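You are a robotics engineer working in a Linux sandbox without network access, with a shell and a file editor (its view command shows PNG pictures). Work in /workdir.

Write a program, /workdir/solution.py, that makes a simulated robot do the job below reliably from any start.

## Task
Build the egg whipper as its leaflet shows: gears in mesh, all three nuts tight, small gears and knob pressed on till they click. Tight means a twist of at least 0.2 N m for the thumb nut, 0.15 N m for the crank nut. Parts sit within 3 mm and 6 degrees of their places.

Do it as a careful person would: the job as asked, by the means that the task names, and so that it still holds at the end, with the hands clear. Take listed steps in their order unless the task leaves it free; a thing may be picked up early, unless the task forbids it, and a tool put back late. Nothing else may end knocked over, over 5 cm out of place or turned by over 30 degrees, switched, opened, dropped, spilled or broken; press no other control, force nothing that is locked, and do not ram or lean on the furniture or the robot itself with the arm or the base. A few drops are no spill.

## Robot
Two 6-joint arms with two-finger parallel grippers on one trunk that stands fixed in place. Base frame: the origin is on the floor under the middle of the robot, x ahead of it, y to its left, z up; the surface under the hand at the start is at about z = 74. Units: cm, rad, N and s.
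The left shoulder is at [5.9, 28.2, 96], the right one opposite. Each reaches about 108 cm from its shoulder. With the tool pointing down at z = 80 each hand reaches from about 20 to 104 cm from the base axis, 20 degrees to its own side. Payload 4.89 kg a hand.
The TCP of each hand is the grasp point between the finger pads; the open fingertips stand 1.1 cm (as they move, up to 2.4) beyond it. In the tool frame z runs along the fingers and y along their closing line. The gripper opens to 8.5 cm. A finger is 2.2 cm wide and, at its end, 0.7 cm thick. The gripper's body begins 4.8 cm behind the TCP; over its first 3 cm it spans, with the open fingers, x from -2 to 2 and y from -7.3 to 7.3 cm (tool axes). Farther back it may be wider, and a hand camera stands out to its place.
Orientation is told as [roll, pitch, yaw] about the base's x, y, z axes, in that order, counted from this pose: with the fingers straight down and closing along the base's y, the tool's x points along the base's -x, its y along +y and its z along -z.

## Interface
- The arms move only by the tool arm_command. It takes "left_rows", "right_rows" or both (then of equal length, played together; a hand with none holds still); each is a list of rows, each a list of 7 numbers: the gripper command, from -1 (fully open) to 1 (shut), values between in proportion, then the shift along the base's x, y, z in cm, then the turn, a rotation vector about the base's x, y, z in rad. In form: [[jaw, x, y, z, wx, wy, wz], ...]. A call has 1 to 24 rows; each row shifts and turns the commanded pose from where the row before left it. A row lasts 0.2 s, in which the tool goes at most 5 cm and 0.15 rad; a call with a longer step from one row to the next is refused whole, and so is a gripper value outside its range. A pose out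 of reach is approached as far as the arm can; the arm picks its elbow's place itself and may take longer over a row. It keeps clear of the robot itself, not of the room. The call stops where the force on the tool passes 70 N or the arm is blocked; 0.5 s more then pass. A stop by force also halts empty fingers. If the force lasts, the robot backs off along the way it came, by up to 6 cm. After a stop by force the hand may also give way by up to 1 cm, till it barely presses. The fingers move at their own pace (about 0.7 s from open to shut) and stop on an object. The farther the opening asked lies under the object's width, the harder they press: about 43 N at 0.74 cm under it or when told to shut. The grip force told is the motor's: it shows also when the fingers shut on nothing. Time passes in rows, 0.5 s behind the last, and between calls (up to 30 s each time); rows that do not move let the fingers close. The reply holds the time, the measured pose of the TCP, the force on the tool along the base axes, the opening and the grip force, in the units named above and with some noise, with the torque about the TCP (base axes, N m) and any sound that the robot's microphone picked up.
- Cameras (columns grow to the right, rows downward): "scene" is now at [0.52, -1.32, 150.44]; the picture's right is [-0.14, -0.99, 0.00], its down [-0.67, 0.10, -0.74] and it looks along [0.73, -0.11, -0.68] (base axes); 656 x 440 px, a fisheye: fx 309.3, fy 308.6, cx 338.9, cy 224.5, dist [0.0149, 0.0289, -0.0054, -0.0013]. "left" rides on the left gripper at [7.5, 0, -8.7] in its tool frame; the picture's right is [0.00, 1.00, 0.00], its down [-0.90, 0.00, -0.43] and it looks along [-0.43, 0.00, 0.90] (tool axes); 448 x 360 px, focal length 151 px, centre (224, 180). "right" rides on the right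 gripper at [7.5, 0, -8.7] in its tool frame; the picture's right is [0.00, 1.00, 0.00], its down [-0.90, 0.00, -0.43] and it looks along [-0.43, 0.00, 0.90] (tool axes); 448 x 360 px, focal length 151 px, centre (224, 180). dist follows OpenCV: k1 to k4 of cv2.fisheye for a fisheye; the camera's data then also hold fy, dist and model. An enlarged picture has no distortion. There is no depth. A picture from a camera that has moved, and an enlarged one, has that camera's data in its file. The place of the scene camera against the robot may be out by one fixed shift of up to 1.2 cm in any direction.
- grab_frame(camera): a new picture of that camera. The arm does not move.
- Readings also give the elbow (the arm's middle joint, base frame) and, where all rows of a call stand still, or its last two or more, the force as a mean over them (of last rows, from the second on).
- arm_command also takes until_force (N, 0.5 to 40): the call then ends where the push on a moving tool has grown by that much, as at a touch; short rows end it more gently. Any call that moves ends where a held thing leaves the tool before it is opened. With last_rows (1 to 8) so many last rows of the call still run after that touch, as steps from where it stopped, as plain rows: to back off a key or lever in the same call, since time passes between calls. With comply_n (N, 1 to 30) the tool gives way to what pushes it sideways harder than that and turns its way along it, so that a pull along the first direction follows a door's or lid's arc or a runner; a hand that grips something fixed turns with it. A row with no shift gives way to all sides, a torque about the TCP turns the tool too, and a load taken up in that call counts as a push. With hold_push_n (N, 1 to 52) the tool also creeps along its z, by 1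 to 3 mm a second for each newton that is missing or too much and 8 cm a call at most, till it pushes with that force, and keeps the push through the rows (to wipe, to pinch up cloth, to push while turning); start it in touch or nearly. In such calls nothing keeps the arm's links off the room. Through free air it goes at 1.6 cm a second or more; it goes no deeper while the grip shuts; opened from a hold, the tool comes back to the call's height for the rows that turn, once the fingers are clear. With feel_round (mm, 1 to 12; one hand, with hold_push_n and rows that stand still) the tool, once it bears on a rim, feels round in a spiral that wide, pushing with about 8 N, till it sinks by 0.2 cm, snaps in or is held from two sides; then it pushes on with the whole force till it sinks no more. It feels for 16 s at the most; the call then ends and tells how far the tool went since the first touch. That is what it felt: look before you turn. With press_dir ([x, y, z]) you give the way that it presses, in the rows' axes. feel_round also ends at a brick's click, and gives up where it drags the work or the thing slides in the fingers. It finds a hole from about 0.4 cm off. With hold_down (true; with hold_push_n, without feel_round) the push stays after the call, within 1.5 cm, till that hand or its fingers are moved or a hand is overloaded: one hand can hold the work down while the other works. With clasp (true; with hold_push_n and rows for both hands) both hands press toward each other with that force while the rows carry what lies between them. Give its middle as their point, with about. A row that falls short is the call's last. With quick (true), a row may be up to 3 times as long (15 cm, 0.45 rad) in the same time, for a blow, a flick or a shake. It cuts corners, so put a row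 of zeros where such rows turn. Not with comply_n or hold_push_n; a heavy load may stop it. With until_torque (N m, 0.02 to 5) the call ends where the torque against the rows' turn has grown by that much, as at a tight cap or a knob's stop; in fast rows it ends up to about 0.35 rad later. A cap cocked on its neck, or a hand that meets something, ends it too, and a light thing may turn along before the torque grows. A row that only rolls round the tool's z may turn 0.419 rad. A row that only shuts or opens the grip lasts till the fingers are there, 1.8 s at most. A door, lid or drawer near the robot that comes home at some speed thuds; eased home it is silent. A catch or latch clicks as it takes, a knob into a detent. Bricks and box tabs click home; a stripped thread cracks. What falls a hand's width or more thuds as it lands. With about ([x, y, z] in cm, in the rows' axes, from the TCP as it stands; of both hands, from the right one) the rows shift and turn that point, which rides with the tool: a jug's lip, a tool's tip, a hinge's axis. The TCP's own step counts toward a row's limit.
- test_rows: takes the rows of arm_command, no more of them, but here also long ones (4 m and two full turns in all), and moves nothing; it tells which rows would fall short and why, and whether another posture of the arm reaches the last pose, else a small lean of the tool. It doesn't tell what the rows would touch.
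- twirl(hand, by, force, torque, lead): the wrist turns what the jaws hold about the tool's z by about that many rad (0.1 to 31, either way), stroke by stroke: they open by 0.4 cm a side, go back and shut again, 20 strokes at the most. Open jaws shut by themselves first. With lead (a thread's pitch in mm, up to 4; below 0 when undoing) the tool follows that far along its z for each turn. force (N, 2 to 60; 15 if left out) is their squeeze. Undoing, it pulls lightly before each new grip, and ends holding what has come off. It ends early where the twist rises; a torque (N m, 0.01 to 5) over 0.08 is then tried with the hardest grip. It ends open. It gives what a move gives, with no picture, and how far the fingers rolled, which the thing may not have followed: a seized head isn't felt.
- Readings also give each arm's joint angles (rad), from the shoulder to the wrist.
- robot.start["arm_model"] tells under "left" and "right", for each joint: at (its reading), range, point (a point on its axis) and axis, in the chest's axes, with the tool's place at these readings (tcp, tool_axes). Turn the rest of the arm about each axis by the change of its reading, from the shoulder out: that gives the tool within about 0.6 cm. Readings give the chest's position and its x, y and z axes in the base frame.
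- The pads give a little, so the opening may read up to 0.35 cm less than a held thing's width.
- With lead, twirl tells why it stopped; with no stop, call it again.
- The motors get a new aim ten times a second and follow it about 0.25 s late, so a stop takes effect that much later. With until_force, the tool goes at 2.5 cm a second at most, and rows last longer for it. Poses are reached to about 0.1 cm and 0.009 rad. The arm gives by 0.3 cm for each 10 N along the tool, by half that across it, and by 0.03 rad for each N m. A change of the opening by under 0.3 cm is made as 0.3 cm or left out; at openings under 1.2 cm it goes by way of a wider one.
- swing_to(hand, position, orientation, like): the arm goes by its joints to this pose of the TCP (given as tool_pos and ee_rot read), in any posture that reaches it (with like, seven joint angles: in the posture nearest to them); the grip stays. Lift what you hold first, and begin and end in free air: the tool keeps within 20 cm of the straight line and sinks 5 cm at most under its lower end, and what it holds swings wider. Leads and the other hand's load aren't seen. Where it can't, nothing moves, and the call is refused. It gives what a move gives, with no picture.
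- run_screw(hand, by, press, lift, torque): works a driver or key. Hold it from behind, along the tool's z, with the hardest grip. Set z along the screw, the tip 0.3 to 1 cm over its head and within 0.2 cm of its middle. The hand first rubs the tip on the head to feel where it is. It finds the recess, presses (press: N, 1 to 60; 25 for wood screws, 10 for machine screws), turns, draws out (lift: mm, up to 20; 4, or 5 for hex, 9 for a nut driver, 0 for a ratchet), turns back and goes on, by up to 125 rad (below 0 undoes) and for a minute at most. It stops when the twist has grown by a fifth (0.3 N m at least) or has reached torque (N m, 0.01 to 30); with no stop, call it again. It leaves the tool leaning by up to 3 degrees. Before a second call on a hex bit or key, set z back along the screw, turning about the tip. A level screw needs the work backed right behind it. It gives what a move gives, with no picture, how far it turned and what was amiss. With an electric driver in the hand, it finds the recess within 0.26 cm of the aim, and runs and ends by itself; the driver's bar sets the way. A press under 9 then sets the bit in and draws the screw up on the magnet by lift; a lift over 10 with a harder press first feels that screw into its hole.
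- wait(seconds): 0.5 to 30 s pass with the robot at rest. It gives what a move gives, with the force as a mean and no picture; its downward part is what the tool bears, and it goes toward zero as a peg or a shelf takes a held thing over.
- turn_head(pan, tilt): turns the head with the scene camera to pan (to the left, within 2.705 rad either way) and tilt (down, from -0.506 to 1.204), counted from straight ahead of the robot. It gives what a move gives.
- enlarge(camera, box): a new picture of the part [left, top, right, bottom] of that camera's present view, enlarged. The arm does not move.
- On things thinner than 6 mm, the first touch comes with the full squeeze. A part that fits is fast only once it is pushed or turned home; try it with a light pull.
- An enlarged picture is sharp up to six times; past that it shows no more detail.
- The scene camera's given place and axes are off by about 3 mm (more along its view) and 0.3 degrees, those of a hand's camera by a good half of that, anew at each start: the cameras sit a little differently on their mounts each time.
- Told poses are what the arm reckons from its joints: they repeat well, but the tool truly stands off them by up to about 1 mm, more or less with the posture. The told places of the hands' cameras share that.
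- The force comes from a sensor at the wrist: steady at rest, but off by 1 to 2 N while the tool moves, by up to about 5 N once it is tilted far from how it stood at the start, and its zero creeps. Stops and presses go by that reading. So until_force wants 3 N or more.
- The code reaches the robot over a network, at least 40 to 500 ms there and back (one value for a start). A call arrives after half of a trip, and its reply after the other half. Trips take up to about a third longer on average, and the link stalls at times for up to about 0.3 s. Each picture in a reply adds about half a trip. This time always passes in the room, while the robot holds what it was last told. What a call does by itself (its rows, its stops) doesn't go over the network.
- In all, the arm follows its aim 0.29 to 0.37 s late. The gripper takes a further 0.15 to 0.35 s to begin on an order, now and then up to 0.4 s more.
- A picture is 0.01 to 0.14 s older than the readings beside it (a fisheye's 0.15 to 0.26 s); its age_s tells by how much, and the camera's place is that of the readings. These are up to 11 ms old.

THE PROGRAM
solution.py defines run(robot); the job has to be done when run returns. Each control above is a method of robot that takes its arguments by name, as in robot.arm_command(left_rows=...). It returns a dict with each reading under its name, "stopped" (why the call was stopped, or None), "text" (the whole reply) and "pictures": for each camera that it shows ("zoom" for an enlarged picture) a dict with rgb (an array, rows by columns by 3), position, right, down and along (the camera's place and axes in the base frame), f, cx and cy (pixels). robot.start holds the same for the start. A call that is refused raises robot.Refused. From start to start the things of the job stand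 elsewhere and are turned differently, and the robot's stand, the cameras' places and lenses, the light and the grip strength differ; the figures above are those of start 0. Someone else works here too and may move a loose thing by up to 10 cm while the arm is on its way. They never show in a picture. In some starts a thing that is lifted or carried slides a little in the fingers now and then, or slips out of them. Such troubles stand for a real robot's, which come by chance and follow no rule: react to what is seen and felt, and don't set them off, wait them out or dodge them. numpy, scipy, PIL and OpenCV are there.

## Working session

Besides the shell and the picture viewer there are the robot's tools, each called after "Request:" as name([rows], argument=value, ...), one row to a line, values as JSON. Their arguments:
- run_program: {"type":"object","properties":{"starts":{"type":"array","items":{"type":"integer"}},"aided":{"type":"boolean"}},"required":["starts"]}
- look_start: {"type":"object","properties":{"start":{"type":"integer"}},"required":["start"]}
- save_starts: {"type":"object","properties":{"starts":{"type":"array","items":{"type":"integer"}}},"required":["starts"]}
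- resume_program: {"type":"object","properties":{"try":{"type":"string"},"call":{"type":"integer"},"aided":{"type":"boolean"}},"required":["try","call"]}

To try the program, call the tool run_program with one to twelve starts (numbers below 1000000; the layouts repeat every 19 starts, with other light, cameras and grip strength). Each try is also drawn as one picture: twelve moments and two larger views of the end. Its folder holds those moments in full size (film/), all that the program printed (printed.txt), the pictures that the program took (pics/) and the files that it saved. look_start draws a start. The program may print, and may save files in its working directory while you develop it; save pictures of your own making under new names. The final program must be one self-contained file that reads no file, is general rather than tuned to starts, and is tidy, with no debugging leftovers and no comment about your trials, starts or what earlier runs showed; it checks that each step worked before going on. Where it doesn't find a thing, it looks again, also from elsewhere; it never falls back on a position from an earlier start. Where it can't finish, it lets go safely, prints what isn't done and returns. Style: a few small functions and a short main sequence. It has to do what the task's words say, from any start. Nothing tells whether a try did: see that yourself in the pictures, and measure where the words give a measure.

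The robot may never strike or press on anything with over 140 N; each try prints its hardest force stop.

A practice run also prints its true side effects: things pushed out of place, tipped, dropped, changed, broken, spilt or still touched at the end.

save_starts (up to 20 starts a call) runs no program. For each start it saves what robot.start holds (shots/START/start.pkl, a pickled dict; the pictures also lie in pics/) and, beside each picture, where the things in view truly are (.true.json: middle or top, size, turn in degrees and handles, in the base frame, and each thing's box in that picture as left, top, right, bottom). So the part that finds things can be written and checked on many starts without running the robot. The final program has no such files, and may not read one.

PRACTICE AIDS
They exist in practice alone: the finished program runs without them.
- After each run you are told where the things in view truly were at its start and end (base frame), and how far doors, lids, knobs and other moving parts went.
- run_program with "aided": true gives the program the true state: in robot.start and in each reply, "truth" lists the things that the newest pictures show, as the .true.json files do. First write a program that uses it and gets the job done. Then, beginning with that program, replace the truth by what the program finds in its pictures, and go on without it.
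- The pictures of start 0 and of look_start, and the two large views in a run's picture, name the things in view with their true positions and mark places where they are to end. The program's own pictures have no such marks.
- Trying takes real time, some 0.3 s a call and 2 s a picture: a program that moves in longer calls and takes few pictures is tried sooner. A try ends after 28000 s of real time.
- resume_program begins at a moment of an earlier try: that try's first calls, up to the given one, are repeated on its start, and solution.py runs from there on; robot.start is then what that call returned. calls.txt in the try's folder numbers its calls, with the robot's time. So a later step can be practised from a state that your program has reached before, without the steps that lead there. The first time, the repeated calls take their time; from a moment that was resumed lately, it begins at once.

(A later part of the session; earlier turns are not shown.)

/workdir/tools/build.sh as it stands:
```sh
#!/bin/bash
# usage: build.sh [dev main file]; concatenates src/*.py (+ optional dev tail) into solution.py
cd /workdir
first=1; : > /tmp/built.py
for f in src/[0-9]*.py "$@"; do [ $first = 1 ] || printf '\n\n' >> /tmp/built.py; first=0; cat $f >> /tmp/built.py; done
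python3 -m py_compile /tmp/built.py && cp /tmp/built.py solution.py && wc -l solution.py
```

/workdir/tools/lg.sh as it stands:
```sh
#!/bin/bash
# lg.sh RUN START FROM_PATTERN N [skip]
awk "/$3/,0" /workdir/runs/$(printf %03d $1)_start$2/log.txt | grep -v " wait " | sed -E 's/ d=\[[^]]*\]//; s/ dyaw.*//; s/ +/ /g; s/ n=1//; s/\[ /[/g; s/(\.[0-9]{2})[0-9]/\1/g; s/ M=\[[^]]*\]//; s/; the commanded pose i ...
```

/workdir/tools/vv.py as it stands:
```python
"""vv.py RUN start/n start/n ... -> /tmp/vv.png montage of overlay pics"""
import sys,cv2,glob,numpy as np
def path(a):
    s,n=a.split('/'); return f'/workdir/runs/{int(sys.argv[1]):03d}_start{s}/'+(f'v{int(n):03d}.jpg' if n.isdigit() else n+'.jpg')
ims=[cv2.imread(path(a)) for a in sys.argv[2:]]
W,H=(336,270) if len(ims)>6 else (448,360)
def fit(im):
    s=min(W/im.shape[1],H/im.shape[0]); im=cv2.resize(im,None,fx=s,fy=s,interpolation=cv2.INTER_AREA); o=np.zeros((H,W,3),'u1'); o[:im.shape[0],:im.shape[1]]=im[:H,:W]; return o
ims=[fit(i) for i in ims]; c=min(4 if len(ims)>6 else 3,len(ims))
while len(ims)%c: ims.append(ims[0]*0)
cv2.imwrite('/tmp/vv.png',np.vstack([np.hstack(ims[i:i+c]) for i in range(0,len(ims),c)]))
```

Request:
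resume_program(try="043_start137", call=172)

```text
start 137: the program ran to its end; ended at 406 s after 83 calls; force stops 0; side effects: none; picture: runs/044_start137/film.png
truly, at the start (base frame, cm): whipper base middle [51.7, 1.6, 81.2], turned 148.0 degrees; whipper bowl middle [55.6, -21.2, 77.8], turned -82.0 degrees; gear deck middle [50.2, 26.1, 76.6], turned -26.0 degrees; bridge plate middle [69.6, 23.8, 75.8], turned -93.0 degrees; beater middle [88.0, -27.4, 78.2], turned 46.0 degrees; beater middle [62.8, -35.6, 78.2], turned -136.0 degrees; large gear middle [76.7, -6.4, 78.5], turned 121.0 degrees; spacer sleeve middle [86.2, 33.8, 75.3], turned 54.0 degrees; spacer sleeve middle [79.2, 23.2, 75.3], turned 44.0 degrees; crank arm middle [74.7, 4.4, 75.2], turned 180.0 degrees; funnel middle [72.4, -33.7, 80.1], turned -93.0 degrees; yolk strainer middle [82.8, -38.5, 74.9], turned -166.0 degrees; small gear middle [38.7, -24.7, 74.8], turned 24.0 degrees; small gear middle [91.0, -41.3, 74.8], turned -74.0 degrees; thumb nut middle [62.8, 42.2, 74.8], turned -177.0 degrees; crank nut middle [67.6, 6.2, 74.8], turned 95.0 degrees
truly, at the end (base frame, cm): whipper base middle [51.7, 1.6, 81.2], turned 148.0 degrees; whipper bowl middle [51.2, 1.0, 79.4], turned -35.0 degrees; gear deck middle [51.3, 1.1, 84.5], turned 148.0 degrees; bridge plate middle [69.6, 23.8, 75.8], turned -93.0 degrees; beater middle [54.2, 1.6, 81.6], turned 49.0 degrees; beater middle [50.6, 3.9, 81.6], turned -166.0 degrees; large gear middle [52.5, -3.7, 88.3], turned 123.0 degrees; spacer sleeve middle [86.2, 33.8, 75.3], turned 54.0 degrees; spacer sleeve middle [79.2, 23.2, 75.3], turned 44.0 degrees; crank arm middle [74.7, 4.4, 75.2],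 turned 180.0 degrees; funnel middle [72.4, -33.7, 80.1], turned -93.0 degrees; yolk strainer middle [82.8, -38.5, 74.9], turned -166.0 degrees; small gear middle [54.2, 1.6, 85.4], turned 35.0 degrees; small gear middle [50.6, 3.9, 85.4], turned -121.0 degrees; thumb nut middle [80.6, 43.8, 74.8], turned 143.0 degrees; thumb nut middle [62.8, 42.2, 74.8], turned -177.0 degrees
```

```bash
cd /workdir && tools/lg.sh 44 137 "-- step 5" 70 | cut -c1-120; python3 tools/vv.py 44 137/2 137/4 137/8 137/12 137/14 137/16 137/18 137/20
```

```text
-- step 5 small gear call 170
 v001 overview
 v002 small gear 0.17 at [48.12 6.25 76.17] tilt=[-0.47 -0.82 ]
 v003 small gear 0.25 at [48.15 6.31 76.17] tilt=[0.52 0.79]
 v004 small gear 0.00 at [48.41 2.99 76.18 ] tilt=[-0.74 0.59]
 v005 small gear 0.00 at [48.04 3.29 76.18 ] tilt=[0.74 -0.59]
 v006 small gear 0.64 at [52.60 5.63 83.73] tilt=[0. 0.]
 v007 small gear 0.59 at [52.35 5.37 85.32] tilt=[-0. -0.]
 v008 small gear 0.67 at [52.93 5.38 85.88] tilt=[0.61 0.72]
 v009 small gear 0.51 at [53.00 6.46 85.87] tilt=[-0.52 -0.79]
 v010 small gear 0.56 at [51.54 5.12 85.90] tilt=[-0.92 -0.21]
 v011 small gear 0.56 at [51.16 5.31 85.91] tilt=[0.93 0.16]
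 v012 small gear 0.58 at [52.43 5.5 85.90] tilt=[0.44 0.83]
 v013 small gear 0.52 at [53.00 6.50 85.91] tilt=[-0.47 -0.82]
 v014 small gear n=2 0.44 at [52.60 5.65 83.76] tilt=[0. 0.]
 v015 small gear 0.66 at [52.60 5.65 83.77] tilt=[0. 0.]
 v016 small gear 0.46 at [52.64 5.63 83.79] tilt=[0. 0.]
 v017 small gear n=2 0.51 at [53.01 5.24 85.88] tilt=[0.56 0.76]
 v018 small gear 0.61 at [53.01 5.24 85.88] tilt=[0.56 0.76]
 v019 small gear 0.44 at [52.99 5.25 85.86] tilt=[0.56 0.76]
 v020 small gear n=2 0.54 at [52.35 5.30 85.35] tilt=[0. -0.]
 v021 small gear 0.58 at [52.35 5.30 85.35] tilt=[0. -0.]
 v022 small gear 0.57 at [52.35 5.30 85.35] tilt=[0. -0.]
 v023 small gear n=2 0.57 at [52.25 5.71 85.92] tilt=[0.49 0.81]
 v024 small gear 0.54 at [52.22 5.70 85.92] tilt=[0.49 0.81]
 v025 small gear 0.57 at [52.26 5.70 85.93] tilt=[0.49 0.81]
 v026 small gear n=2 0.84 at [51.93 5.02 84.82] tilt=[0.37 0.35]
 v027 small gear 0.89 at [51.93 5.03 84.84] tilt=[0.37 0.35]
 v028 small gear 0.87 at [51.93 5.01 84.82] tilt=[0.37 0.35]
 v029 small gear n=2 0.41 at [53.23 5.17 85.46] tilt=[0.50 0.86 ]
 v030 small gear 0.58 at [53.22 5.15 85.46] tilt=[0.50 0.86 ]
 v031 small gear 0.39 at [53.20 5.12 85.46 ] tilt=[0.50 0.85]
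 v032 small gear n=2 0.55 at [52.45 5.53 86.16] tilt=[-0.13 -0.06]
 v033 small gear 0.53 at [52.45 5.53 86.17] tilt=[-0.13 -0.06]
 v034 small gear 0.67 at [52.45 5.53 86.16 ] tilt=[-0.13 -0.06]
 v035 small gear n=2 0.51 at [52.51 5.65 85.42 ] tilt=[0.51 0.85 ]
 v036 small gear 0.67 at [52.51 5.65 85.41] tilt=[0.51 0.85 ]
 v037 small gear 0.58 at [52.45 5.56 85.39] tilt=[0.51 0.85]
 pick left small gear [51.93 5.02 84.82] tilt 31
 #210 r479 arm_c {'until_force': 12} z=90.13 F=[0.5 -1.1 0. ] open=3.12 
 v038 small gear n=2 0.80 at [51.95 5.03 84.83] tilt=[0.36 0.35]
 v039 small gear 0.85 at [51.95 5.07 84.81] tilt=[0.37 0.35]
 held open=1.80
 v040 deck 0.79 at [51.36 1.17 83.22] tilt=[0.00 0. ]
 v041 beater 1.00 at [50.61 4.01 77.25] tilt=[0. 0.]
 v042 small gear 0.93 at [54.23 1.75 84.55] tilt=[-0. 0.]
 v043 small gear 0.74 at [57.97 5.65 88.81] tilt=[-0.00 0.00]
 v044 small gear 0.79 at [58.10 5.67 88.62] tilt=[0.01 0.00]
 v045 small gear 0.78 at [58.02 5.69 88.67] tilt=[0.04 -0.01]
 v046 small gear 0.59 at [57.80 5.60 89.73] tilt=[-0.33 -0.07]
 v047 small gear 0.76 at [50.59 4.01 86.75] tilt=[0.00 -0.00]
 v048 small gear 0.81 at [50.75 4.01 86.53] tilt=[0.01 -0.00]
 v049 small gear 0.79 at [50.65 4.02 86.61] tilt=[0.04 -0.01]
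 v050 small gear 0.70 at [50.82 4.01 86.65] tilt=[-0.06 -0.01 ]
 v051 small gear 0.78 at [50.65 4.00 86.78] tilt=[-0.00 -0.00]
 v052 small gear 0.82 at [50.82 4.00 86.56 ] tilt=[0.00 -0.00]
 v053 small gear 0.83 at [50.70 4.02 86.65] tilt=[0.03 -0.02]
 v054 small gear 0.68 at [50.94 4.01 86.74] tilt=[-0.12 -0.01]
 lined [0.03 -0.01 ] [2.89 -3.35 -0.27]
 #226 r511 arm_c {'until_force': 6.0} z=88.31 F=[0.8 0.4 3.1] open=1.80 stopped in row 10 (left hand): FORCE 
 left [0.13 -0.08 0.20] True
 #227 r522 arm_c {'until_force': 30} z=87.95 F=[1. 0. 2.2] open=1.80 stopped in row 13 (left hand): FORCE [('heard', 'sn
 v055 small gear 0.76 at [50.69 4.02 84.47] tilt=[0.01 0.00]
== s05 done: call 230 t=369.4 real=527
-- step 6 large gear call 230
 v056 large gear 0.84 at [76.77 -6.40 74.04 ] tilt=[0.00 -0.00]
 pick right large gear [76.77 -6.40 74.04 ] tilt 0
 #236 r543 arm_c {'until_force': 12} z=86.10 F=[0.8 0. 0. ] open=3.00 
 v057 large gear n=2 0.82 at [76.77 -6.42 74.05] tilt=[0.00 -0.00]
 v058 large gear 0.75 at [76.76 -6.43 74.05] tilt=[-0.00 -0. ]
```

View /tmp/vv.png

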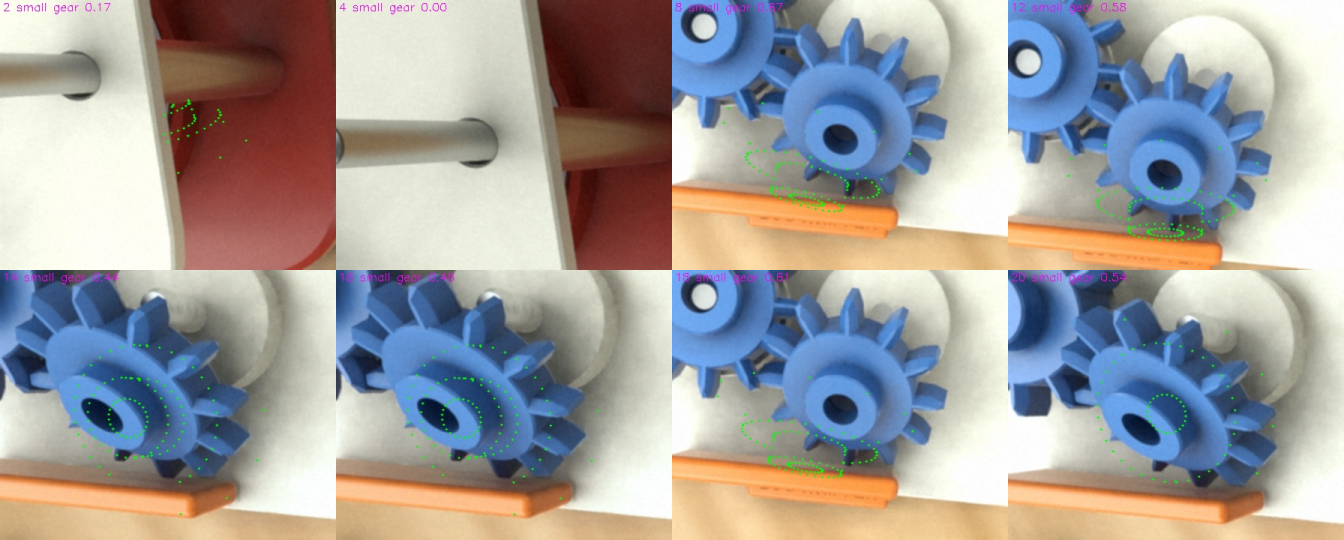

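```bash
cd /workdir && tools/build.sh tools/dev.py && cp -r src /tmp/src_ctx14c; df -h /workdir | tail -1
```

```text
2008 solution.py
/dev/vda        252G   34G   49G  41% /
```

Request:
run_program(starts=[141,142,143,144,145,146,147,148,149,155])

```text
start 141: the program ran to its end; ended at 1323 s after 510 calls; force stops 0; side effects: none; picture: runs/045_start141/film.png
truly, at the start (base frame, cm): whipper base middle [71.0, -1.5, 81.2], turned -91.0 degrees; whipper bowl middle [70.2, -21.1, 77.8], turned -85.0 degrees; gear deck middle [66.9, 25.7, 76.6], turned -86.0 degrees; bridge plate middle [79.9, 26.6, 75.8], turned -86.0 degrees; beater middle [90.3, -28.3, 78.2], turned -171.0 degrees; beater middle [90.6, -13.8, 78.2], turned -76.0 degrees; large gear middle [84.5, 8.6, 78.5], turned -92.0 degrees; spacer sleeve middle [61.2, 40.6, 75.3], turned 33.0 degrees; spacer sleeve middle [57.6, 10.7, 75.3], turned 94.0 degrees; crank arm middle [42.3, 6.4, 75.2], turned 84.0 degrees; funnel middle [58.3, -35.1, 77.3], turned 9.0 degrees; yolk strainer middle [95.3, -46.1, 74.9], turned -176.0 degrees; small gear middle [53.9, -15.7, 74.8], turned 163.0 degrees; small gear middle [66.6, -33.5, 74.8], turned -122.0 degrees; thumb nut middle [54.4, 38.3, 74.8], turned -71.0 degrees; thumb nut middle [91.1, 24.9, 74.8], turned 115.0 degrees
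truly, at the end (base frame, cm): whipper base middle [71.0, -1.5, 81.2], turned -91.0 degrees; whipper bowl middle [71.6, -1.5, 79.4], turned -32.0 degrees; gear deck middle [71.6, -1.5, 84.5], turned -91.0 degrees; bridge plate middle [73.4, -1.5, 86.8], turned -91.0 degrees; beater middle [69.6, 0.6, 81.5], turned 54.0 degrees; beater middle [69.7, -3.6, 81.5], turned 111.0 degrees; large gear middle [75.1, 2.0, 88.3], turned -70.0 degrees; spacer sleeve middle [71.7, 6.7, 85.1], turned 29.0 degrees; spacer sleeve middle [71.4, -9.7, 85.1], turned 95.0 degrees; crank arm middle [74.2, 4.5, 92.0], turned 109.0 degrees; funnel middle [74.6, -5.0, 86.1], turned 89.0 degrees; yolk strainer middle [74.6, -5.0, 89.4], turned -177.0 degrees; small gear middle [69.6, 0.6, 85.4], turned 12.0 degrees; small gear middle [69.7, -3.6, 85.4], turned 39.0 degrees; thumb nut middle [71.5, -9.7, 88.0], turned -102.0 degrees; thumb nut middle [71.7, 6.7, 88.0], turned 77.0 degrees
The egg whipper is built.

start 142: the program ran to its end; ended at 1353 s after 593 calls; force stops 0; side effects: none; picture: runs/045_start142/film.png
truly, at the start (base frame, cm): whipper base middle [59.4, -4.1, 81.2], turned -94.0 degrees; whipper bowl middle [46.4, -24.0, 77.8], turned -99.0 degrees; gear deck middle [43.1, 35.4, 75.2], turned 91.0 degrees; bridge plate middle [75.5, 20.7, 75.8], turned -84.0 degrees; beater middle [58.3, -24.4, 78.2], turned 122.0 degrees; beater middle [86.8, -42.7, 78.2], turned -118.0 degrees; large gear middle [75.1, -4.5, 78.5], turned -104.0 degrees; spacer sleeve middle [67.1, 38.3, 75.3], turned 139.0 degrees; spacer sleeve middle [41.4, 2.3, 75.3], turned -105.0 degrees; crank arm middle [76.3, 5.1, 75.2], turned -161.0 degrees; funnel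 middle [63.0, -32.4, 77.3], turned -100.0 degrees; yolk strainer middle [79.0, -48.6, 74.9], turned -90.0 degrees; small gear middle [42.0, -36.2, 74.8], turned -105.0 degrees; small gear middle [94.7, -34.9, 74.8], turned 160.0 degrees; thumb nut middle [45.0, 22.4, 74.8], turned 167.0 degrees; thumb nut middle [61.8, 43.4, 74.8], turned 6.0 degrees
truly, at the end (base frame, cm): whipper base middle [59.4, -4.1, 81.2], turned -94.0 degrees; whipper bowl middle [60.0, -4.2, 79.4], turned -79.0 degrees; gear deck middle [60.1, -4.2, 84.5], turned -94.0 degrees; bridge plate middle [61.9, -4.3, 86.8], turned -94.0 degrees; beater middle [58.3, -1.9, 81.5], turned 130.0 degrees; beater middle [58.0, -6.2, 81.5], turned -144.0 degrees; large gear middle [63.8, -0.9, 88.3], turned -166.0 degrees; spacer sleeve middle [59.4, -12.3, 85.1], turned 133.0 degrees; spacer sleeve middle [60.6, 4.1, 85.1], turned -112.0 degrees; crank arm middle [63.2, 1.7, 92.0], turned 102.0 degrees; funnel middle [62.8, -7.8, 86.1], turned -29.0 degrees; yolk strainer middle [62.8, -7.8, 89.4], turned -84.0 degrees; small gear middle [58.3, -1.9, 85.4], turned -106.0 degrees; small gear middle [58.0, -6.2, 85.4], turned 180.0 degrees; thumb nut middle [59.4, -12.4, 88.0], turned 129.0 degrees; thumb nut middle [60.7, 4.0, 88.0], turned -22.0 degrees
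Trouble: the large gear is not in the fingers.
Trouble: the left arm stopped: stopped in row 5 (left hand): the held thing left the tool; the commanded pose is now the measured one.
Trouble: the left hand was stopped on its way down.
The egg whipper is built.

start 143: the program ran to its end; ended at 1712 s after 759 calls; force stops 0; side effects: none; picture: runs/045_start143/film.png
truly, at the start (base frame, cm): whipper base middle [63.8, -5.4, 81.2], turned -86.0 degrees; whipper bowl middle [45.1, -15.9, 77.8], turned 125.0 degrees; gear deck middle [67.0, 18.9, 76.6], turned -94.0 degrees; bridge plate middle [80.1, 18.0, 75.8], turned -94.0 degrees; beater middle [58.4, -20.7, 78.2], turned 60.0 degrees; beater middle [90.0, -34.1, 78.2], turned -100.0 degrees; large gear middle [81.1, -10.4, 78.5], turned 118.0 degrees; spacer sleeve middle [48.4, 16.5, 75.3], turned -46.0 degrees; spacer sleeve middle [55.5, 21.8, 75.3], turned 131.0 degrees; crank arm middle [83.2, 2.7, 75.2], turned -86.0 degrees; funnel middle [44.1, -37.9, 77.3], turned -175.0 degrees; yolk strainer middle [84.5, -50.4, 74.9], turned -68.0 degrees; small gear middle [59.6, -34.0, 74.8], turned -27.0 degrees; small gear middle [97.2, -46.0, 74.8], turned -21.0 degrees; thumb nut middle [88.8, 20.4, 74.8], turned 0.0 degrees; thumb nut middle [93.7, 29.0, 74.8], turned 63.0 degrees
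truly, at the end (base frame, cm): whipper base middle [63.8, -5.3, 81.2], turned -86.0 degrees; whipper bowl middle [64.4, -5.3, 79.4], turned 144.0 degrees; gear deck middle [64.5, -5.3, 84.5], turned -86.0 degrees; bridge plate middle [66.3, -5.2, 86.8], turned -86.0 degrees; beater middle [62.7, -7.5, 81.5], turned 132.0 degrees; beater middle [62.3, -3.3, 81.5], turned -63.0 degrees; large gear middle [67.6, -1.6, 88.3], turned -75.0 degrees; spacer sleeve middle [63.9, 2.9, 85.1], turned -44.0 degrees; spacer sleeve middle [65.0, -13.4, 85.1], turned 137.0 degrees; crank arm middle [66.7, 0.9, 92.0], turned 110.0 degrees; funnel middle [67.7, -8.5, 86.1], turned 177.0 degrees; yolk strainer middle [67.7, -8.5, 89.4], turned -76.0 degrees; small gear middle [62.7, -7.5, 85.4], turned 57.0 degrees; small gear middle [62.3, -3.3, 85.4], turned -87.0 degrees; thumb nut middle [63.9, 2.9, 88.0], turned -27.0 degrees; thumb nut middle [65.0, -13.5, 88.0], turned -43.0 degrees
Trouble: the right arm stopped: stopped in row 8 (right hand): the held thing left the tool; the commanded pose is now the measured one.
Trouble: the left arm stopped: stopped in row 7 (left hand): the held thing left the tool; the commanded pose is now the measured one.
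Trouble: the right arm stopped: stopped in row 5 (right hand): the held thing left the tool; the commanded pose is now the measured one.
The egg whipper is built.

start 144: the program ran to its end; ended at 1480 s after 566 calls; force stops 0; side effects: none; picture: runs/045_start144/film.png
truly, at the start (base frame, cm): whipper base middle [50.6, -5.2, 81.2], turned 97.0 degrees; whipper bowl middle [58.7, -26.8, 77.8], turned -113.0 degrees; gear deck middle [34.9, 29.4, 76.1], turned 123.0 degrees; bridge plate middle [70.0, 15.7, 75.8], turned -98.0 degrees; beater middle [41.7, -20.9, 78.2], turned -37.0 degrees; beater middle [82.2, -53.3, 78.2], turned -159.0 degrees; large gear middle [66.2, -7.7, 78.5], turned 112.0 degrees; spacer sleeve middle [33.4, 0.5, 75.3], turned -152.0 degrees; spacer sleeve middle [58.6, 32.9, 75.3], turned -19.0 degrees; crank arm middle [78.1, 20.7, 75.2], turned -102.0 degrees; funnel middle [74.0, -38.8, 80.1], turned -92.0 degrees; yolk strainer middle [88.6, -41.3, 74.9], turned -117.0 degrees; small gear middle [60.5, -40.7, 74.8], turned 134.0 degrees; small gear middle [87.2, -31.7, 74.8], turned -80.0 degrees; thumb nut middle [77.2, 29.9, 74.8], turned -132.0 degrees; thumb nut middle [65.8, 34.8, 74.8], turned 163.0 degrees
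truly, at the end (base frame, cm): whipper base middle [50.6, -5.2, 81.2], turned 97.0 degrees; whipper bowl middle [49.9, -5.3, 79.4], turned -101.0 degrees; gear deck middle [50.0, -5.3, 84.5], turned 97.0 degrees; bridge plate middle [48.2, -5.5, 86.8], turned 97.0 degrees; beater middle [52.3, -7.2, 81.5], turned -152.0 degrees; beater middle [51.7, -3.0, 81.5], turned -9.0 degrees; large gear middle [47.1, -9.2, 88.3], turned 110.0 degrees; spacer sleeve middle [51.0, -13.4, 85.1], turned -150.0 degrees; spacer sleeve middle [49.0, 2.8, 85.1], turned -17.0 degrees; crank arm middle [48.0, -11.6, 92.0], turned -69.0 degrees; funnel middle [46.6, -2.1, 86.1], turned -86.0 degrees; yolk strainer middle [46.6, -2.1, 89.4], turned -117.0 degrees; small gear middle [52.3, -7.2, 85.4], turned 5.0 degrees; small gear middle [51.7, -3.0, 85.4], turned 32.0 degrees; thumb nut middle [49.0, 2.9, 88.0], turned -166.0 degrees; thumb nut middle [51.0, -13.4, 88.0], turned 127.0 degrees
Trouble: the small gear is not in the fingers.
The egg whipper is built.

start 145: the program ran to its end; ended at 1452 s after 527 calls; force stops 0; side effects: none; picture: runs/045_start145/film.png
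truly, at the start (base frame, cm): whipper base middle [48.5, -9.7, 81.2], turned -11.0 degrees; whipper bowl middle [59.7, -33.3, 77.8], turned -98.0 degrees; gear deck middle [47.8, 11.4, 76.6], turned 13.0 degrees; bridge plate middle [64.9, 11.8, 75.8], turned -94.0 degrees; beater middle [73.5, -31.3, 79.0], turned -88.0 degrees; beater middle [60.4, -46.7, 78.2], turned -164.0 degrees; large gear middle [66.6, -16.8, 78.5], turned 99.0 degrees; spacer sleeve middle [44.9, 25.6, 75.3], turned 147.0 degrees; spacer sleeve middle [68.4, 25.1, 75.3], turned 32.0 degrees; crank arm middle [74.7, -2.1, 75.2], turned 70.0 degrees; funnel middle [92.9, -46.0, 77.3], turned 175.0 degrees; yolk strainer middle [93.1, -36.4, 74.9], turned -135.0 degrees; small gear middle [36.3, -27.6, 74.8], turned -119.0 degrees; small gear middle [84.2, -36.3, 74.8], turned 48.0 degrees; thumb nut middle [70.4, 37.7, 74.8], turned -78.0 degrees; thumb nut middle [65.5, 36.8, 74.8], turned 91.0 degrees
truly, at the end (base frame, cm): whipper base middle [48.4, -9.6, 81.2], turned -11.0 degrees; whipper bowl middle [48.5, -9.0, 79.4], turned -152.0 degrees; gear deck middle [48.6, -9.0, 84.5], turned -11.0 degrees; bridge plate middle [48.9, -7.2, 86.8], turned -11.0 degrees; beater middle [46.1, -10.6, 81.5], turned 1.0 degrees; beater middle [50.3, -11.4, 81.5], turned 143.0 degrees; large gear middle [45.8, -5.0, 88.3], turned -170.0 degrees; spacer sleeve middle [40.5, -7.5, 85.1], turned 140.0 degrees; spacer sleeve middle [56.7, -10.6, 85.1], turned 35.0 degrees; crank arm middle [43.2, -5.4, 92.0], turned -172.0 degrees; funnel middle [52.6, -6.8, 86.1], turned 164.0 degrees; yolk strainer middle [52.6, -6.8, 89.4], turned -159.0 degrees; small gear middle [46.1, -10.6, 85.4],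 turned -27.0 degrees; small gear middle [50.3, -11.4, 85.4], turned -32.0 degrees; thumb nut middle [40.5, -7.5, 88.0], turned -118.0 degrees; thumb nut middle [56.6, -10.6, 88.0], turned 60.0 degrees
The egg whipper is built.

start 146: the program ran to its end; ended at 1415 s after 592 calls; force stops 0; side effects: none; picture: runs/045_start146/film.png
truly, at the start (base frame, cm): whipper base middle [52.0, -2.4, 81.2], turned 173.0 degrees; whipper bowl middle [63.6, -30.6, 77.8], turned -75.0 degrees; gear deck middle [62.7, 18.9, 76.6], turned -88.0 degrees; bridge plate middle [75.8, 19.4, 75.8], turned -88.0 degrees; beater middle [52.5, -15.7, 78.2], turned -44.0 degrees; beater middle [87.2, -54.8, 78.2], turned 1.0 degrees; large gear middle [73.5, -4.5, 78.5], turned 104.0 degrees; spacer sleeve middle [40.4, 25.1, 75.3], turned 117.0 degrees; spacer sleeve middle [52.4, 14.7, 75.3], turned -93.0 degrees; crank arm middle [65.3, 31.9, 75.2], turned -178.0 degrees; funnel middle [96.2, -32.3, 77.3], turned 74.0 degrees; yolk strainer middle [96.7, -45.7, 74.9], turned 126.0 degrees; small gear middle [49.0, -42.0, 74.8], turned -108.0 degrees; small gear middle [45.1, -27.2, 74.8], turned -104.0 degrees; thumb nut middle [49.0, 43.4, 74.8], turned -64.0 degrees; thumb nut middle [45.4, 13.7, 74.8], turned -89.0 degrees
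truly, at the end (base frame, cm): whipper base middle [52.0, -2.4, 81.2], turned 173.0 degrees; whipper bowl middle [51.9, -3.0, 79.4], turned -83.0 degrees; gear deck middle [52.0, -3.0, 84.5], turned 173.0 degrees; bridge plate middle [51.8, -4.8, 86.8], turned 173.0 degrees; beater middle [54.4, -1.2, 81.5], turned 140.0 degrees; beater middle [50.2, -0.8, 81.5], turned 167.0 degrees; large gear middle [55.1, -6.8, 88.3], turned -76.0 degrees; spacer sleeve middle [43.8, -2.0, 85.1], turned 114.0 degrees; spacer sleeve middle [60.2, -4.0, 85.1], turned -89.0 degrees; crank arm middle [57.7, -6.3, 92.0], turned 11.0 degrees; funnel middle [48.1, -5.5, 86.1], turned -8.0 degrees; yolk strainer middle [48.1, -5.6, 89.4], turned 124.0 degrees; small gear middle [50.2, -0.8, 85.4], turned 62.0 degrees; small gear middle [54.4, -1.2, 85.4], turned 67.0 degrees; thumb nut middle [60.1, -4.0, 88.0], turned -89.0 degrees; thumb nut middle [43.8, -2.0, 88.0], turned -118.0 degrees
Trouble: the crank has moved.
Trouble: the crank does not go in.
The egg whipper is built.

start 147: the program ran to its end; ended at 1603 s after 606 calls; force stops 0; side effects: none; picture: runs/045_start147/film.png
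truly, at the start (base frame, cm): whipper base middle [66.6, -2.3, 81.2], turned -89.0 degrees; whipper bowl middle [63.1, -30.4, 77.8], turned -84.0 degrees; gear deck middle [59.0, 41.6, 75.2], turned -21.0 degrees; bridge plate middle [75.2, 19.8, 75.8], turned -91.0 degrees; beater middle [85.3, -24.9, 78.2], turned -69.0 degrees; beater middle [103.0, -33.2, 78.2], turned 174.0 degrees; large gear middle [80.2, -12.1, 78.5], turned -86.0 degrees; spacer sleeve middle [46.4, 0.1, 75.3], turned -154.0 degrees; spacer sleeve middle [50.4, 12.2, 75.3], turned -8.0 degrees; crank arm middle [81.8, 5.6, 75.2], turned 6.0 degrees; funnel middle [77.5, -34.3, 80.1], turned -90.0 degrees; yolk strainer middle [86.9, -37.7, 74.9], turned 92.0 degrees; small gear middle [41.9, -20.9, 74.8], turned -178.0 degrees; small gear middle [45.7, -10.0, 74.8], turned 53.0 degrees; thumb nut middle [93.2, 31.7, 74.8], turned -59.0 degrees; thumb nut middle [71.0, 43.4, 74.8], turned 7.0 degrees
truly, at the end (base frame, cm): whipper base middle [66.6, -2.3, 81.2], turned -89.0 degrees; whipper bowl middle [67.2, -2.4, 79.4], turned -52.0 degrees; gear deck middle [67.3, -2.2, 84.5], turned -89.0 degrees; bridge plate middle [69.1, -2.2, 86.8], turned -89.0 degrees; beater middle [65.2, -0.1, 81.5], turned -17.0 degrees; beater middle [65.4, -4.4, 81.5], turned 162.0 degrees; large gear middle [70.6, 1.3, 88.3], turned 17.0 degrees; spacer sleeve middle [67.1, 5.9, 85.1], turned -160.0 degrees; spacer sleeve middle [67.3, -10.5, 85.1], turned -5.0 degrees; crank arm middle [69.8, 3.8, 92.0], turned 109.0 degrees; funnel middle [70.3, -5.7, 86.1], turned -84.0 degrees; yolk strainer middle [70.4, -5.6, 89.4], turned 124.0 degrees; small gear middle [65.2, -0.1, 85.4], turned -128.0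 degrees; small gear middle [65.4, -4.4, 85.4], turned 2.0 degrees; thumb nut middle [67.4, -10.5, 88.0], turned -85.0 degrees; thumb nut middle [67.1, 5.9, 88.0], turned -20.0 degrees
Trouble: the left arm stopped: stopped in row 18 (left hand): the held thing left the tool; the commanded pose is now the measured one.
The egg whipper is built.

start 148: the program ran to its end; ended at 1329 s after 572 calls; force stops 0; side effects: none; picture: runs/045_start148/film.png
truly, at the start (base frame, cm): whipper base middle [61.1, -6.4, 81.2], turned -90.0 degrees; whipper bowl middle [59.7, -24.8, 77.8], turned -91.0 degrees; gear deck middle [48.4, 17.8, 76.2], turned -7.0 degrees; bridge plate middle [72.3, 20.0, 75.8], turned -93.0 degrees; beater middle [70.9, -37.9, 78.2], turned -122.0 degrees; beater middle [93.4, -30.6, 78.2], turned 5.0 degrees; large gear middle [83.0, -11.2, 78.5], turned -82.0 degrees; spacer sleeve middle [79.8, 31.8, 75.3], turned 71.0 degrees; spacer sleeve middle [68.6, 41.8, 75.3], turned 90.0 degrees; crank arm middle [74.5, 3.1, 75.2], turned 97.0 degrees; funnel middle [79.7, -34.3, 80.1], turned -94.0 degrees; yolk strainer middle [44.0, -35.6, 74.9], turned 50.0 degrees; small gear middle [41.2, -3.0, 74.8], turned -154.0 degrees; small gear middle [101.1, -42.4, 74.8], turned -114.0 degrees; thumb nut middle [82.2, 21.7, 74.8], turned -46.0 degrees; thumb nut middle [48.5, 37.1, 74.8], turned 54.0 degrees
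truly, at the end (base frame, cm): whipper base middle [61.1, -6.3, 81.2], turned -90.0 degrees; whipper bowl middle [61.7, -6.4, 79.4], turned -82.0 degrees; gear deck middle [61.8, -6.4, 84.5], turned -90.0 degrees; bridge plate middle [63.5, -6.3, 86.8], turned -90.0 degrees; beater middle [59.8, -8.5, 81.5], turned 71.0 degrees; beater middle [59.7, -4.2, 81.5], turned -165.0 degrees; large gear middle [65.2, -2.9, 88.3], turned -75.0 degrees; spacer sleeve middle [61.7, 1.9, 85.1], turned 61.0 degrees; spacer sleeve middle [61.7, -14.6, 85.1], turned 92.0 degrees; crank arm middle [64.3, -0.4, 92.0], turned 108.0 degrees; funnel middle [64.7, -9.8, 86.1], turned -95.0 degrees; yolk strainer middle [64.7, -9.8, 89.4], turned 46.0 degrees; small gear middle [59.7, -4.2, 85.4], turned 52.0 degrees; small gear middle [59.8, -8.5, 85.4], turned 61.0 degrees; thumb nut middle [61.7, 1.9, 88.0], turned -75.0 degrees; thumb nut middle [61.7, -14.5, 88.0], turned 14.0 degrees
The egg whipper is built.

start 149: the program ran to its end; ended at 1354 s after 538 calls; force stops 0; side effects: none; picture: runs/045_start149/film.png
truly, at the start (base frame, cm): whipper base middle [67.6, -6.0, 81.2], turned -87.0 degrees; whipper bowl middle [64.5, -29.6, 77.8], turned -96.0 degrees; gear deck middle [54.1, 13.7, 76.5], turned -178.0 degrees; bridge plate middle [74.5, 17.1, 75.8], turned -93.0 degrees; beater middle [53.4, -20.3, 78.2], turned 6.0 degrees; beater middle [42.2, -28.2, 78.2], turned -126.0 degrees; large gear middle [50.2, -10.8, 78.5], turned 17.0 degrees; spacer sleeve middle [83.8, 23.9, 75.3], turned -60.0 degrees; spacer sleeve middle [73.3, 43.9, 75.3], turned 133.0 degrees; crank arm middle [85.7, 2.4, 75.2], turned -105.0 degrees;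 funnel middle [91.1, -31.7, 77.3], turned 123.0 degrees; yolk strainer middle [91.8, -46.0, 74.9], turned 52.0 degrees; small gear middle [46.8, -41.8, 74.8], turned -15.0 degrees; small gear middle [61.7, -41.7, 74.8], turned 93.0 degrees; thumb nut middle [70.0, 31.7, 74.8], turned 159.0 degrees; thumb nut middle [85.9, 35.1, 74.8], turned 120.0 degrees
truly, at the end (base frame, cm): whipper base middle [67.6, -6.0, 81.2], turned -87.0 degrees; whipper bowl middle [68.1, -6.0, 79.4], turned -45.0 degrees; gear deck middle [68.3, -5.9, 84.5], turned -87.0 degrees; bridge plate middle [70.1, -5.8, 86.8], turned -87.0 degrees; beater middle [66.5, -8.1, 81.5], turned 151.0 degrees; beater middle [66.1, -3.9, 81.5], turned 62.0 degrees; large gear middle [71.5, -2.2, 88.3], turned -158.0 degrees; spacer sleeve middle [67.8, 2.3, 85.1], turned -72.0 degrees; spacer sleeve middle [68.6, -14.2, 85.1], turned 140.0 degrees; crank arm middle [70.6, 0.2, 92.0], turned 110.0 degrees; funnel middle [71.4, -9.3, 86.1], turned 125.0 degrees; yolk strainer middle [71.4, -9.2, 89.4], turned 59.0 degrees; small gear middle [66.1, -3.9, 85.4], turned 170.0 degrees; small gear middle [66.5, -8.1, 85.4], turned -80.0 degrees; thumb nut middle [68.7, -14.1, 88.0], turned 120.0 degrees; thumb nut middle [67.8, 2.2, 88.0], turned 96.0 degrees
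Trouble: the small gear has moved.
solution.py:1985: RuntimeWarning: invalid value encountered in arccos
  log('  pick', arm.side, thing.kind.name, thing.pose[:3, 3], 'tilt %.0f' % np.degrees(np.arccos(-tool[2, 2]))); _pick(b, arm, thing, tool, v); log('  held open=%.2f' % arm.opening)
The egg whipper is built.

start 155: the program ran to its end; ended at 1375 s after 518 calls; force stops 0; side effects: none; picture: runs/045_start155/film.png
truly, at the start (base frame, cm): whipper base middle [58.5, 5.0, 81.2], turned -94.0 degrees; whipper bowl middle [57.7, -18.4, 77.8], turned -87.0 degrees; gear deck middle [48.4, 32.3, 76.5], turned 33.0 degrees; bridge plate middle [64.9, 33.8, 75.8], turned -71.0 degrees; beater middle [75.4, -32.7, 78.2], turned -164.0 degrees; beater middle [54.3, -32.8, 78.2], turned 179.0 degrees; large gear middle [73.9, -1.4, 78.5], turned -83.0 degrees; spacer sleeve middle [43.1, 49.3, 75.3], turned 85.0 degrees; spacer sleeve middle [54.7, 52.3, 75.3], turned 98.0 degrees; crank arm middle [85.6, 31.6, 75.2], turned 57.0 degrees; funnel middle [45.9, -36.9, 77.3], turned 11.0 degrees; yolk strainer middle [81.0, -42.7, 74.9], turned 25.0 degrees; small gear middle [43.0, 6.0, 74.8], turned -113.0 degrees; small gear middle [39.8, -11.6, 74.8], turned 44.0 degrees; thumb nut middle [48.3, 49.1, 74.8], turned -2.0 degrees; crank nut middle [72.1, 8.0, 74.8], turned 111.0 degrees
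truly, at the end (base frame, cm): whipper base middle [58.5, 5.0, 81.2], turned -94.0 degrees; whipper bowl middle [59.0, 5.0, 79.4], turned -73.0 degrees; gear deck middle [59.2, 5.0, 84.5], turned -94.0 degrees; bridge plate middle [61.0, 4.9, 86.8], turned -94.0 degrees; beater middle [57.4, 7.3, 81.5], turned 66.0 degrees; beater middle [57.1, 3.0, 81.5], turned -15.0 degrees; large gear middle [62.9, 8.2, 88.3], turned -75.0 degrees; spacer sleeve middle [59.8, 13.2, 85.1], turned 71.0 degrees; spacer sleeve middle [58.6, -3.2, 85.1], turned 93.0 degrees; crank arm middle [62.3, 10.8, 92.0], turned 103.0 degrees; funnel middle [61.9, 1.2, 86.1], turned 94.0 degrees; yolk strainer middle [61.9, 1.2, 89.4], turned 31.0 degrees; small gear middle [57.1, 3.0, 85.4], turned 33.0 degrees; small gear middle [57.4, 7.3, 85.4], turned -109.0 degrees; thumb nut middle [59.8, 13.2, 88.0], turned -35.0 degrees; thumb nut middle [58.5, -3.2, 88.0], turned 148.0 degrees
The egg whipper is built.
```

```bash
cd /workdir; grep -c BUG runs/045_*/log.txt | cut -d: -f2 | tr '\n' ' '; for s in 141 142 143 144 145 146 147 148 149 155; do echo -n "$s snaps $(grep -c "'snap'" runs/045_start$s/log.txt) | "; grep "twirl" runs/045_start$s/log.txt | grep -o "torque': [0-9.]*.*" | grep -E "rose|N m" | sed -E "s/torque': ([0-9.]{4}).*open=[0-9.]+ /\1 /; s/\[.*//" | cut -c1-70 | tr '\n' '|'; echo; done; tools/lg.sh 45 146 "-- step 12" 90 | cut -c1-125 | grep -v "crank 0\.[0-4]" | head -80
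```

```text
0 0 0 0 0 0 0 0 0 0 141 snaps 3 | 0.27 the twist at the wrist rose to the torque asked for |0.27 the twist at the wrist rose to the torque asked for |0.21 the twist at the wrist rose to the torque asked for |
142 snaps 3 | 0.27 the twist at the wrist rose to the torque asked for |0.27 the twist at the wrist rose to the torque asked for |0.21 the twist at the wrist rose to the torque asked for |
143 snaps 3 | 0.27 the twist at the wrist rose to the torque asked for |0.27 the twist at the wrist rose to the torque asked for |0.21 the twist at the wrist rose to the torque asked for |
144 snaps 3 | 0.27 the twist at the wrist rose to the torque asked for |0.27 the twist at the wrist rose to the torque asked for |0.21 the twist at the wrist rose to the torque asked for |
145 snaps 3 | 0.27 the twist at the wrist rose to the torque asked for |0.27 the twist at the wrist rose to the torque asked for |0.21 the twist at the wrist rose to the torque asked for |
146 snaps 3 | 0.27 the twist at the wrist rose to the torque asked for |0.27 the twist at the wrist rose to the torque asked for |0.21 the twist at the wrist rose to the torque asked for |
147 snaps 3 | 0.27 the twist at the wrist rose to the torque asked for |0.27 the twist at the wrist rose to the torque asked for |0.21 the twist at the wrist rose to the torque asked for |
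148 snaps 3 | 0.27 the twist at the wrist rose to the torque asked for |0.27 the twist at the wrist rose to the torque asked for |0.21 the twist at the wrist rose to the torque asked for |
149 snaps 3 | 0.27 the twist at the wrist rose to the torque asked for |0.27 the twist at the wrist rose to the torque asked for |0.21 the twist at the wrist rose to the torque asked for |
155 snaps 3 | 0.27 the twist at the wrist rose to the torque asked for |0.27 the twist at the wrist rose to the torque asked for |0.21 the twist at the wrist rose to the torque asked for |
-- step 12 crank call 328
 v149 crank 0.91 at [67.93 31.96 73.98] tilt=[-0. -0.]
 pick left crank [67.93 31.96 73.98] tilt 0
 #333 r1478 arm_c {'until_force': 12} z=80.69 F=[0.4 0.2 1.4] open=3.33 
 v150 crank n=2 0.00 at [67.93 31.96 73.98 ] tilt=[-0. -0.]
!! Trouble: the crank has moved.
-- step 12 crank call 336
 v152 crank 0.50 at [65.93 36.51 73.99] tilt=[-0. 0.]
 v153 crank 0.59 at [65.40 36.44 73.97] tilt=[0. 0.]
 v154 crank 0.53 at [69.74 37.02 73.99] tilt=[0. 0.]
 v155 crank n=2 0.57 at [65.41 36.44 74.00] tilt=[0. 0.]
 v156 crank 0.57 at [65.40 36.44 73.99] tilt=[0. 0.]
 v157 crank 0.57 at [65.42 36.43 74.00] tilt=[0.00 0. ]
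 v158 crank n=2 0.43 at [65.92 36.51 73.98] tilt=[-0. 0.]
 v159 crank 0.50 at [65.93 36.51 73.98] tilt=[-0. 0.]
 v161 crank n=2 0.31 at [69.74 37.02 73.98] tilt=[0. -0.]
 v162 crank 0.53 at [69.74 37.02 73.98] tilt=[0. -0.]
 pick left crank [65.41 36.44 74.00] tilt 0
 #349 r1498 arm_c {'until_force': 12} z=80.64 F=[0.1 0.1 1.5] open=3.33 
 v164 crank n=2 0.57 at [65.41 36.44 74.00] tilt=[0. 0.]
 v165 crank 0.63 at [65.45 36.43 73.97] tilt=[0.00 0. ]
 v166 crank 0.57 at [65.41 36.42 74.02] tilt=[0.00 0.00]
 v169 crank 0.51 at [65.41 36.39 74.41] tilt=[0.22 0.02]
 held open=2.01
 v170 bridge 0.96 at [51.90 -3.03 86.42] tilt=[0. 0.]
 v171 large gear 0.90 at [55.1 -6.79 83.72] tilt=[-0. -0.00]
 v172 crank 0.59 at [60.31 -7.05 95.76] tilt=[0.00 -0. ]
 v173 crank 0.62 at [60.52 -7.03 95.57] tilt=[0.00 -0.00]
 v174 crank 0.64 at [60.45 -7.03 95.69] tilt=[0.02 -0.00]
 v175 crank 0.56 at [60.33 -6.97 95.70] tilt=[0.1 -0.01]
 v176 crank 0.59 at [55.12 -6.84 93.81] tilt=[-0. 0.00]
 v177 crank 0.59 at [55.78 -6.60 93.76] tilt=[0.00 0.00]
 v178 crank 0.62 at [55.24 -6.73 93.70] tilt=[0.01 -0.03]
 v179 crank 0.58 at [55.14 -6.82 93.73] tilt=[0.08 0.03]
 lined [0.02 -0.05] [-1.63 -0.11 -1.35]
 #362 r1526 arm_c {'until_force': 6.0} z=95.44 F=[0.2 -0.1 2.7] open=2.01 stopped in row 7 (left hand): FORCE 
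 #363 r1531 arm_c {'until_force': 6.0} z=95.44 F=[0.4 0.2 2. ] open=2.01 stopped in row 3 (left hand): FORCE 
 #364 r1542 arm_c {'hold_push_n': 8, 'press_dir': [0, 0, -1]} z=95.42 F=[-0.3 0.7 7.4] open=2.01 
 #365 r1602 arm_c {'hold_push_n': 8, 'press_dir': [0, 0, -1], 'feel_round': 3} z=95.44 F=[-1.3 -0.4 9.6] open=2.01 [('the lef
 #366 r1654 arm_c {'hold_push_n': 8, 'press_dir': [0, 0, -1], 'feel_round': 3} z=95.44 F=[-0.9 -0.9 9.6] open=2.01 [('the lef
 left [0.42 0.22 2.62] False
 v180 bridge 0.92 at [51.97 -2.96 86.42] tilt=[0. 0.]
 v181 large gear 0.96 at [55.09 -6.80 83.72] tilt=[-0. -0.00]
 v182 crank 0.59 at [60.03 -5.08 95.39] tilt=[-0.00 -0.00]
 v183 crank 0.67 at [60.20 -4.96 95.45 ] tilt=[-0.01 -0.00]
 v184 crank 0.58 at [60.17 -4.99 95.50] tilt=[0.01 -0.06]
 v185 crank 0.60 at [60.10 -5.03 95.22] tilt=[0.07 0.02]
 v186 crank 0.58 at [55.10 -6.86 93.80] tilt=[0.01 -0.00]
 v187 crank 0.62 at [55.16 -6.82 93.69] tilt=[0.00 -0.00]
 v188 crank 0.63 at [55.16 -6.82 93.69] tilt=[0.00 -0.01]
 v189 crank 0.59 at [55.05 -6.81 93.82] tilt=[0.11 0.01]
 v190 crank 0.51 at [55.08 -6.82 93.77] tilt=[-0.00 -0.00]
 v191 crank 0.62 at [55.27 -6.75 93.59 ] tilt=[-0.00 -0.00]
 v192 crank 0.62 at [55.21 -6.73 93.67 ] tilt=[0.01 -0.02]
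 v193 crank 0.61 at [55.02 -6.78 93.81] tilt=[0.10 0.01]
 lined [-0.00 -0.01] [3.31 -2.22 0.99]
 #376 r1670 arm_c {'until_force': 6.0} z=95.42 F=[-0.2 0.1 1.6] open=2.01 stopped in row 6 (left hand): FORCE 
 #377 r1674 arm_c {'until_force': 6.0} z=95.42 F=[0.2 -0.1 2.1] open=2.01 stopped in row 3 (left hand): FORCE 
 #378 r1685 arm_c {'hold_push_n': 8, 'press_dir': [0, 0, -1]} z=95.41 F=[-0.4 0.1 7.3] open=2.01 
 #379 r1746 arm_c {'hold_push_n': 8, 'press_dir': [0, 0, -1], 'feel_round': 3} z=95.41 F=[-1.4 -0.2 9.5] open=2.01 [('the lef
 #380 r1794 arm_c {'hold_push_n': 8, 'press_dir': [0, 0, -1], 'feel_round': 3} z=95.41 F=[2.1 0.6 8.8] open=2.01 [('the left 
 left [0.07 -0.21 2.65] False
 v194 bridge 0.86 at [51.92 -2.95 86.42] tilt=[0. 0.]
 v195 large gear 0.91 at [55.06 -6.83 83.73 ] tilt=[-0. -0.00]
 v196 crank 0.58 at [60.07 -5.52 95.46] tilt=[0.00 -0.00]
 v198 crank 0.66 at [60.21 -5.42 95.33] tilt=[0.02 -0.02]
 v199 crank 0.60 at [60.06 -5.47 95.41] tilt=[0.10 0.02]
 v200 crank 0.51 at [55.06 -6.88 93.76] tilt=[0.00 -0.00]
 v201 crank 0.60 at [55.23 -6.80 93.59] tilt=[0.00 -0.00]
 v202 crank 0.55 at [55.09 -6.86 93.52] tilt=[0.05 0.03]
 v203 crank 0.53 at [55.08 -6.83 93.81] tilt=[0.12 0.03]
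 lined [-0.00 -0.03] [1.05 2.12 0.96]
 #388 r1807 arm_c {'until_force': 6.0} z=95.40 F=[-0.5 0.2 2.2] open=2.01 stopped in row 6 (left hand): FORCE 
 #389 r1810 arm_c {'until_force': 6.0} z=95.41 F=[0.7 0.5 1.9] open=2.01 stopped in row 3 (left hand): FORCE 
 #390 r1821 arm_c {'hold_push_n': 8, 'press_dir': [0, 0, -1]} z=95.39 F=[-0.3 0.7 7.4] open=2.01 
 #391 r1872 arm_c {'hold_push_n': 8, 'press_dir': [0, 0, -1], 'feel_round': 3} z=95.40 F=[-1.9 -0.4 9.2] open=2.01 [('the lef
 #392 r1924 arm_c {'hold_push_n': 8, 'press_dir': [0, 0, -1], 'feel_round': 3} z=95.40 F=[2.9 -0.2 9.3] open=2.01 [('the left
 left [-0.08 -0.04 2.63] False
!! Trouble: the crank does not go in.
 v204 overview
```

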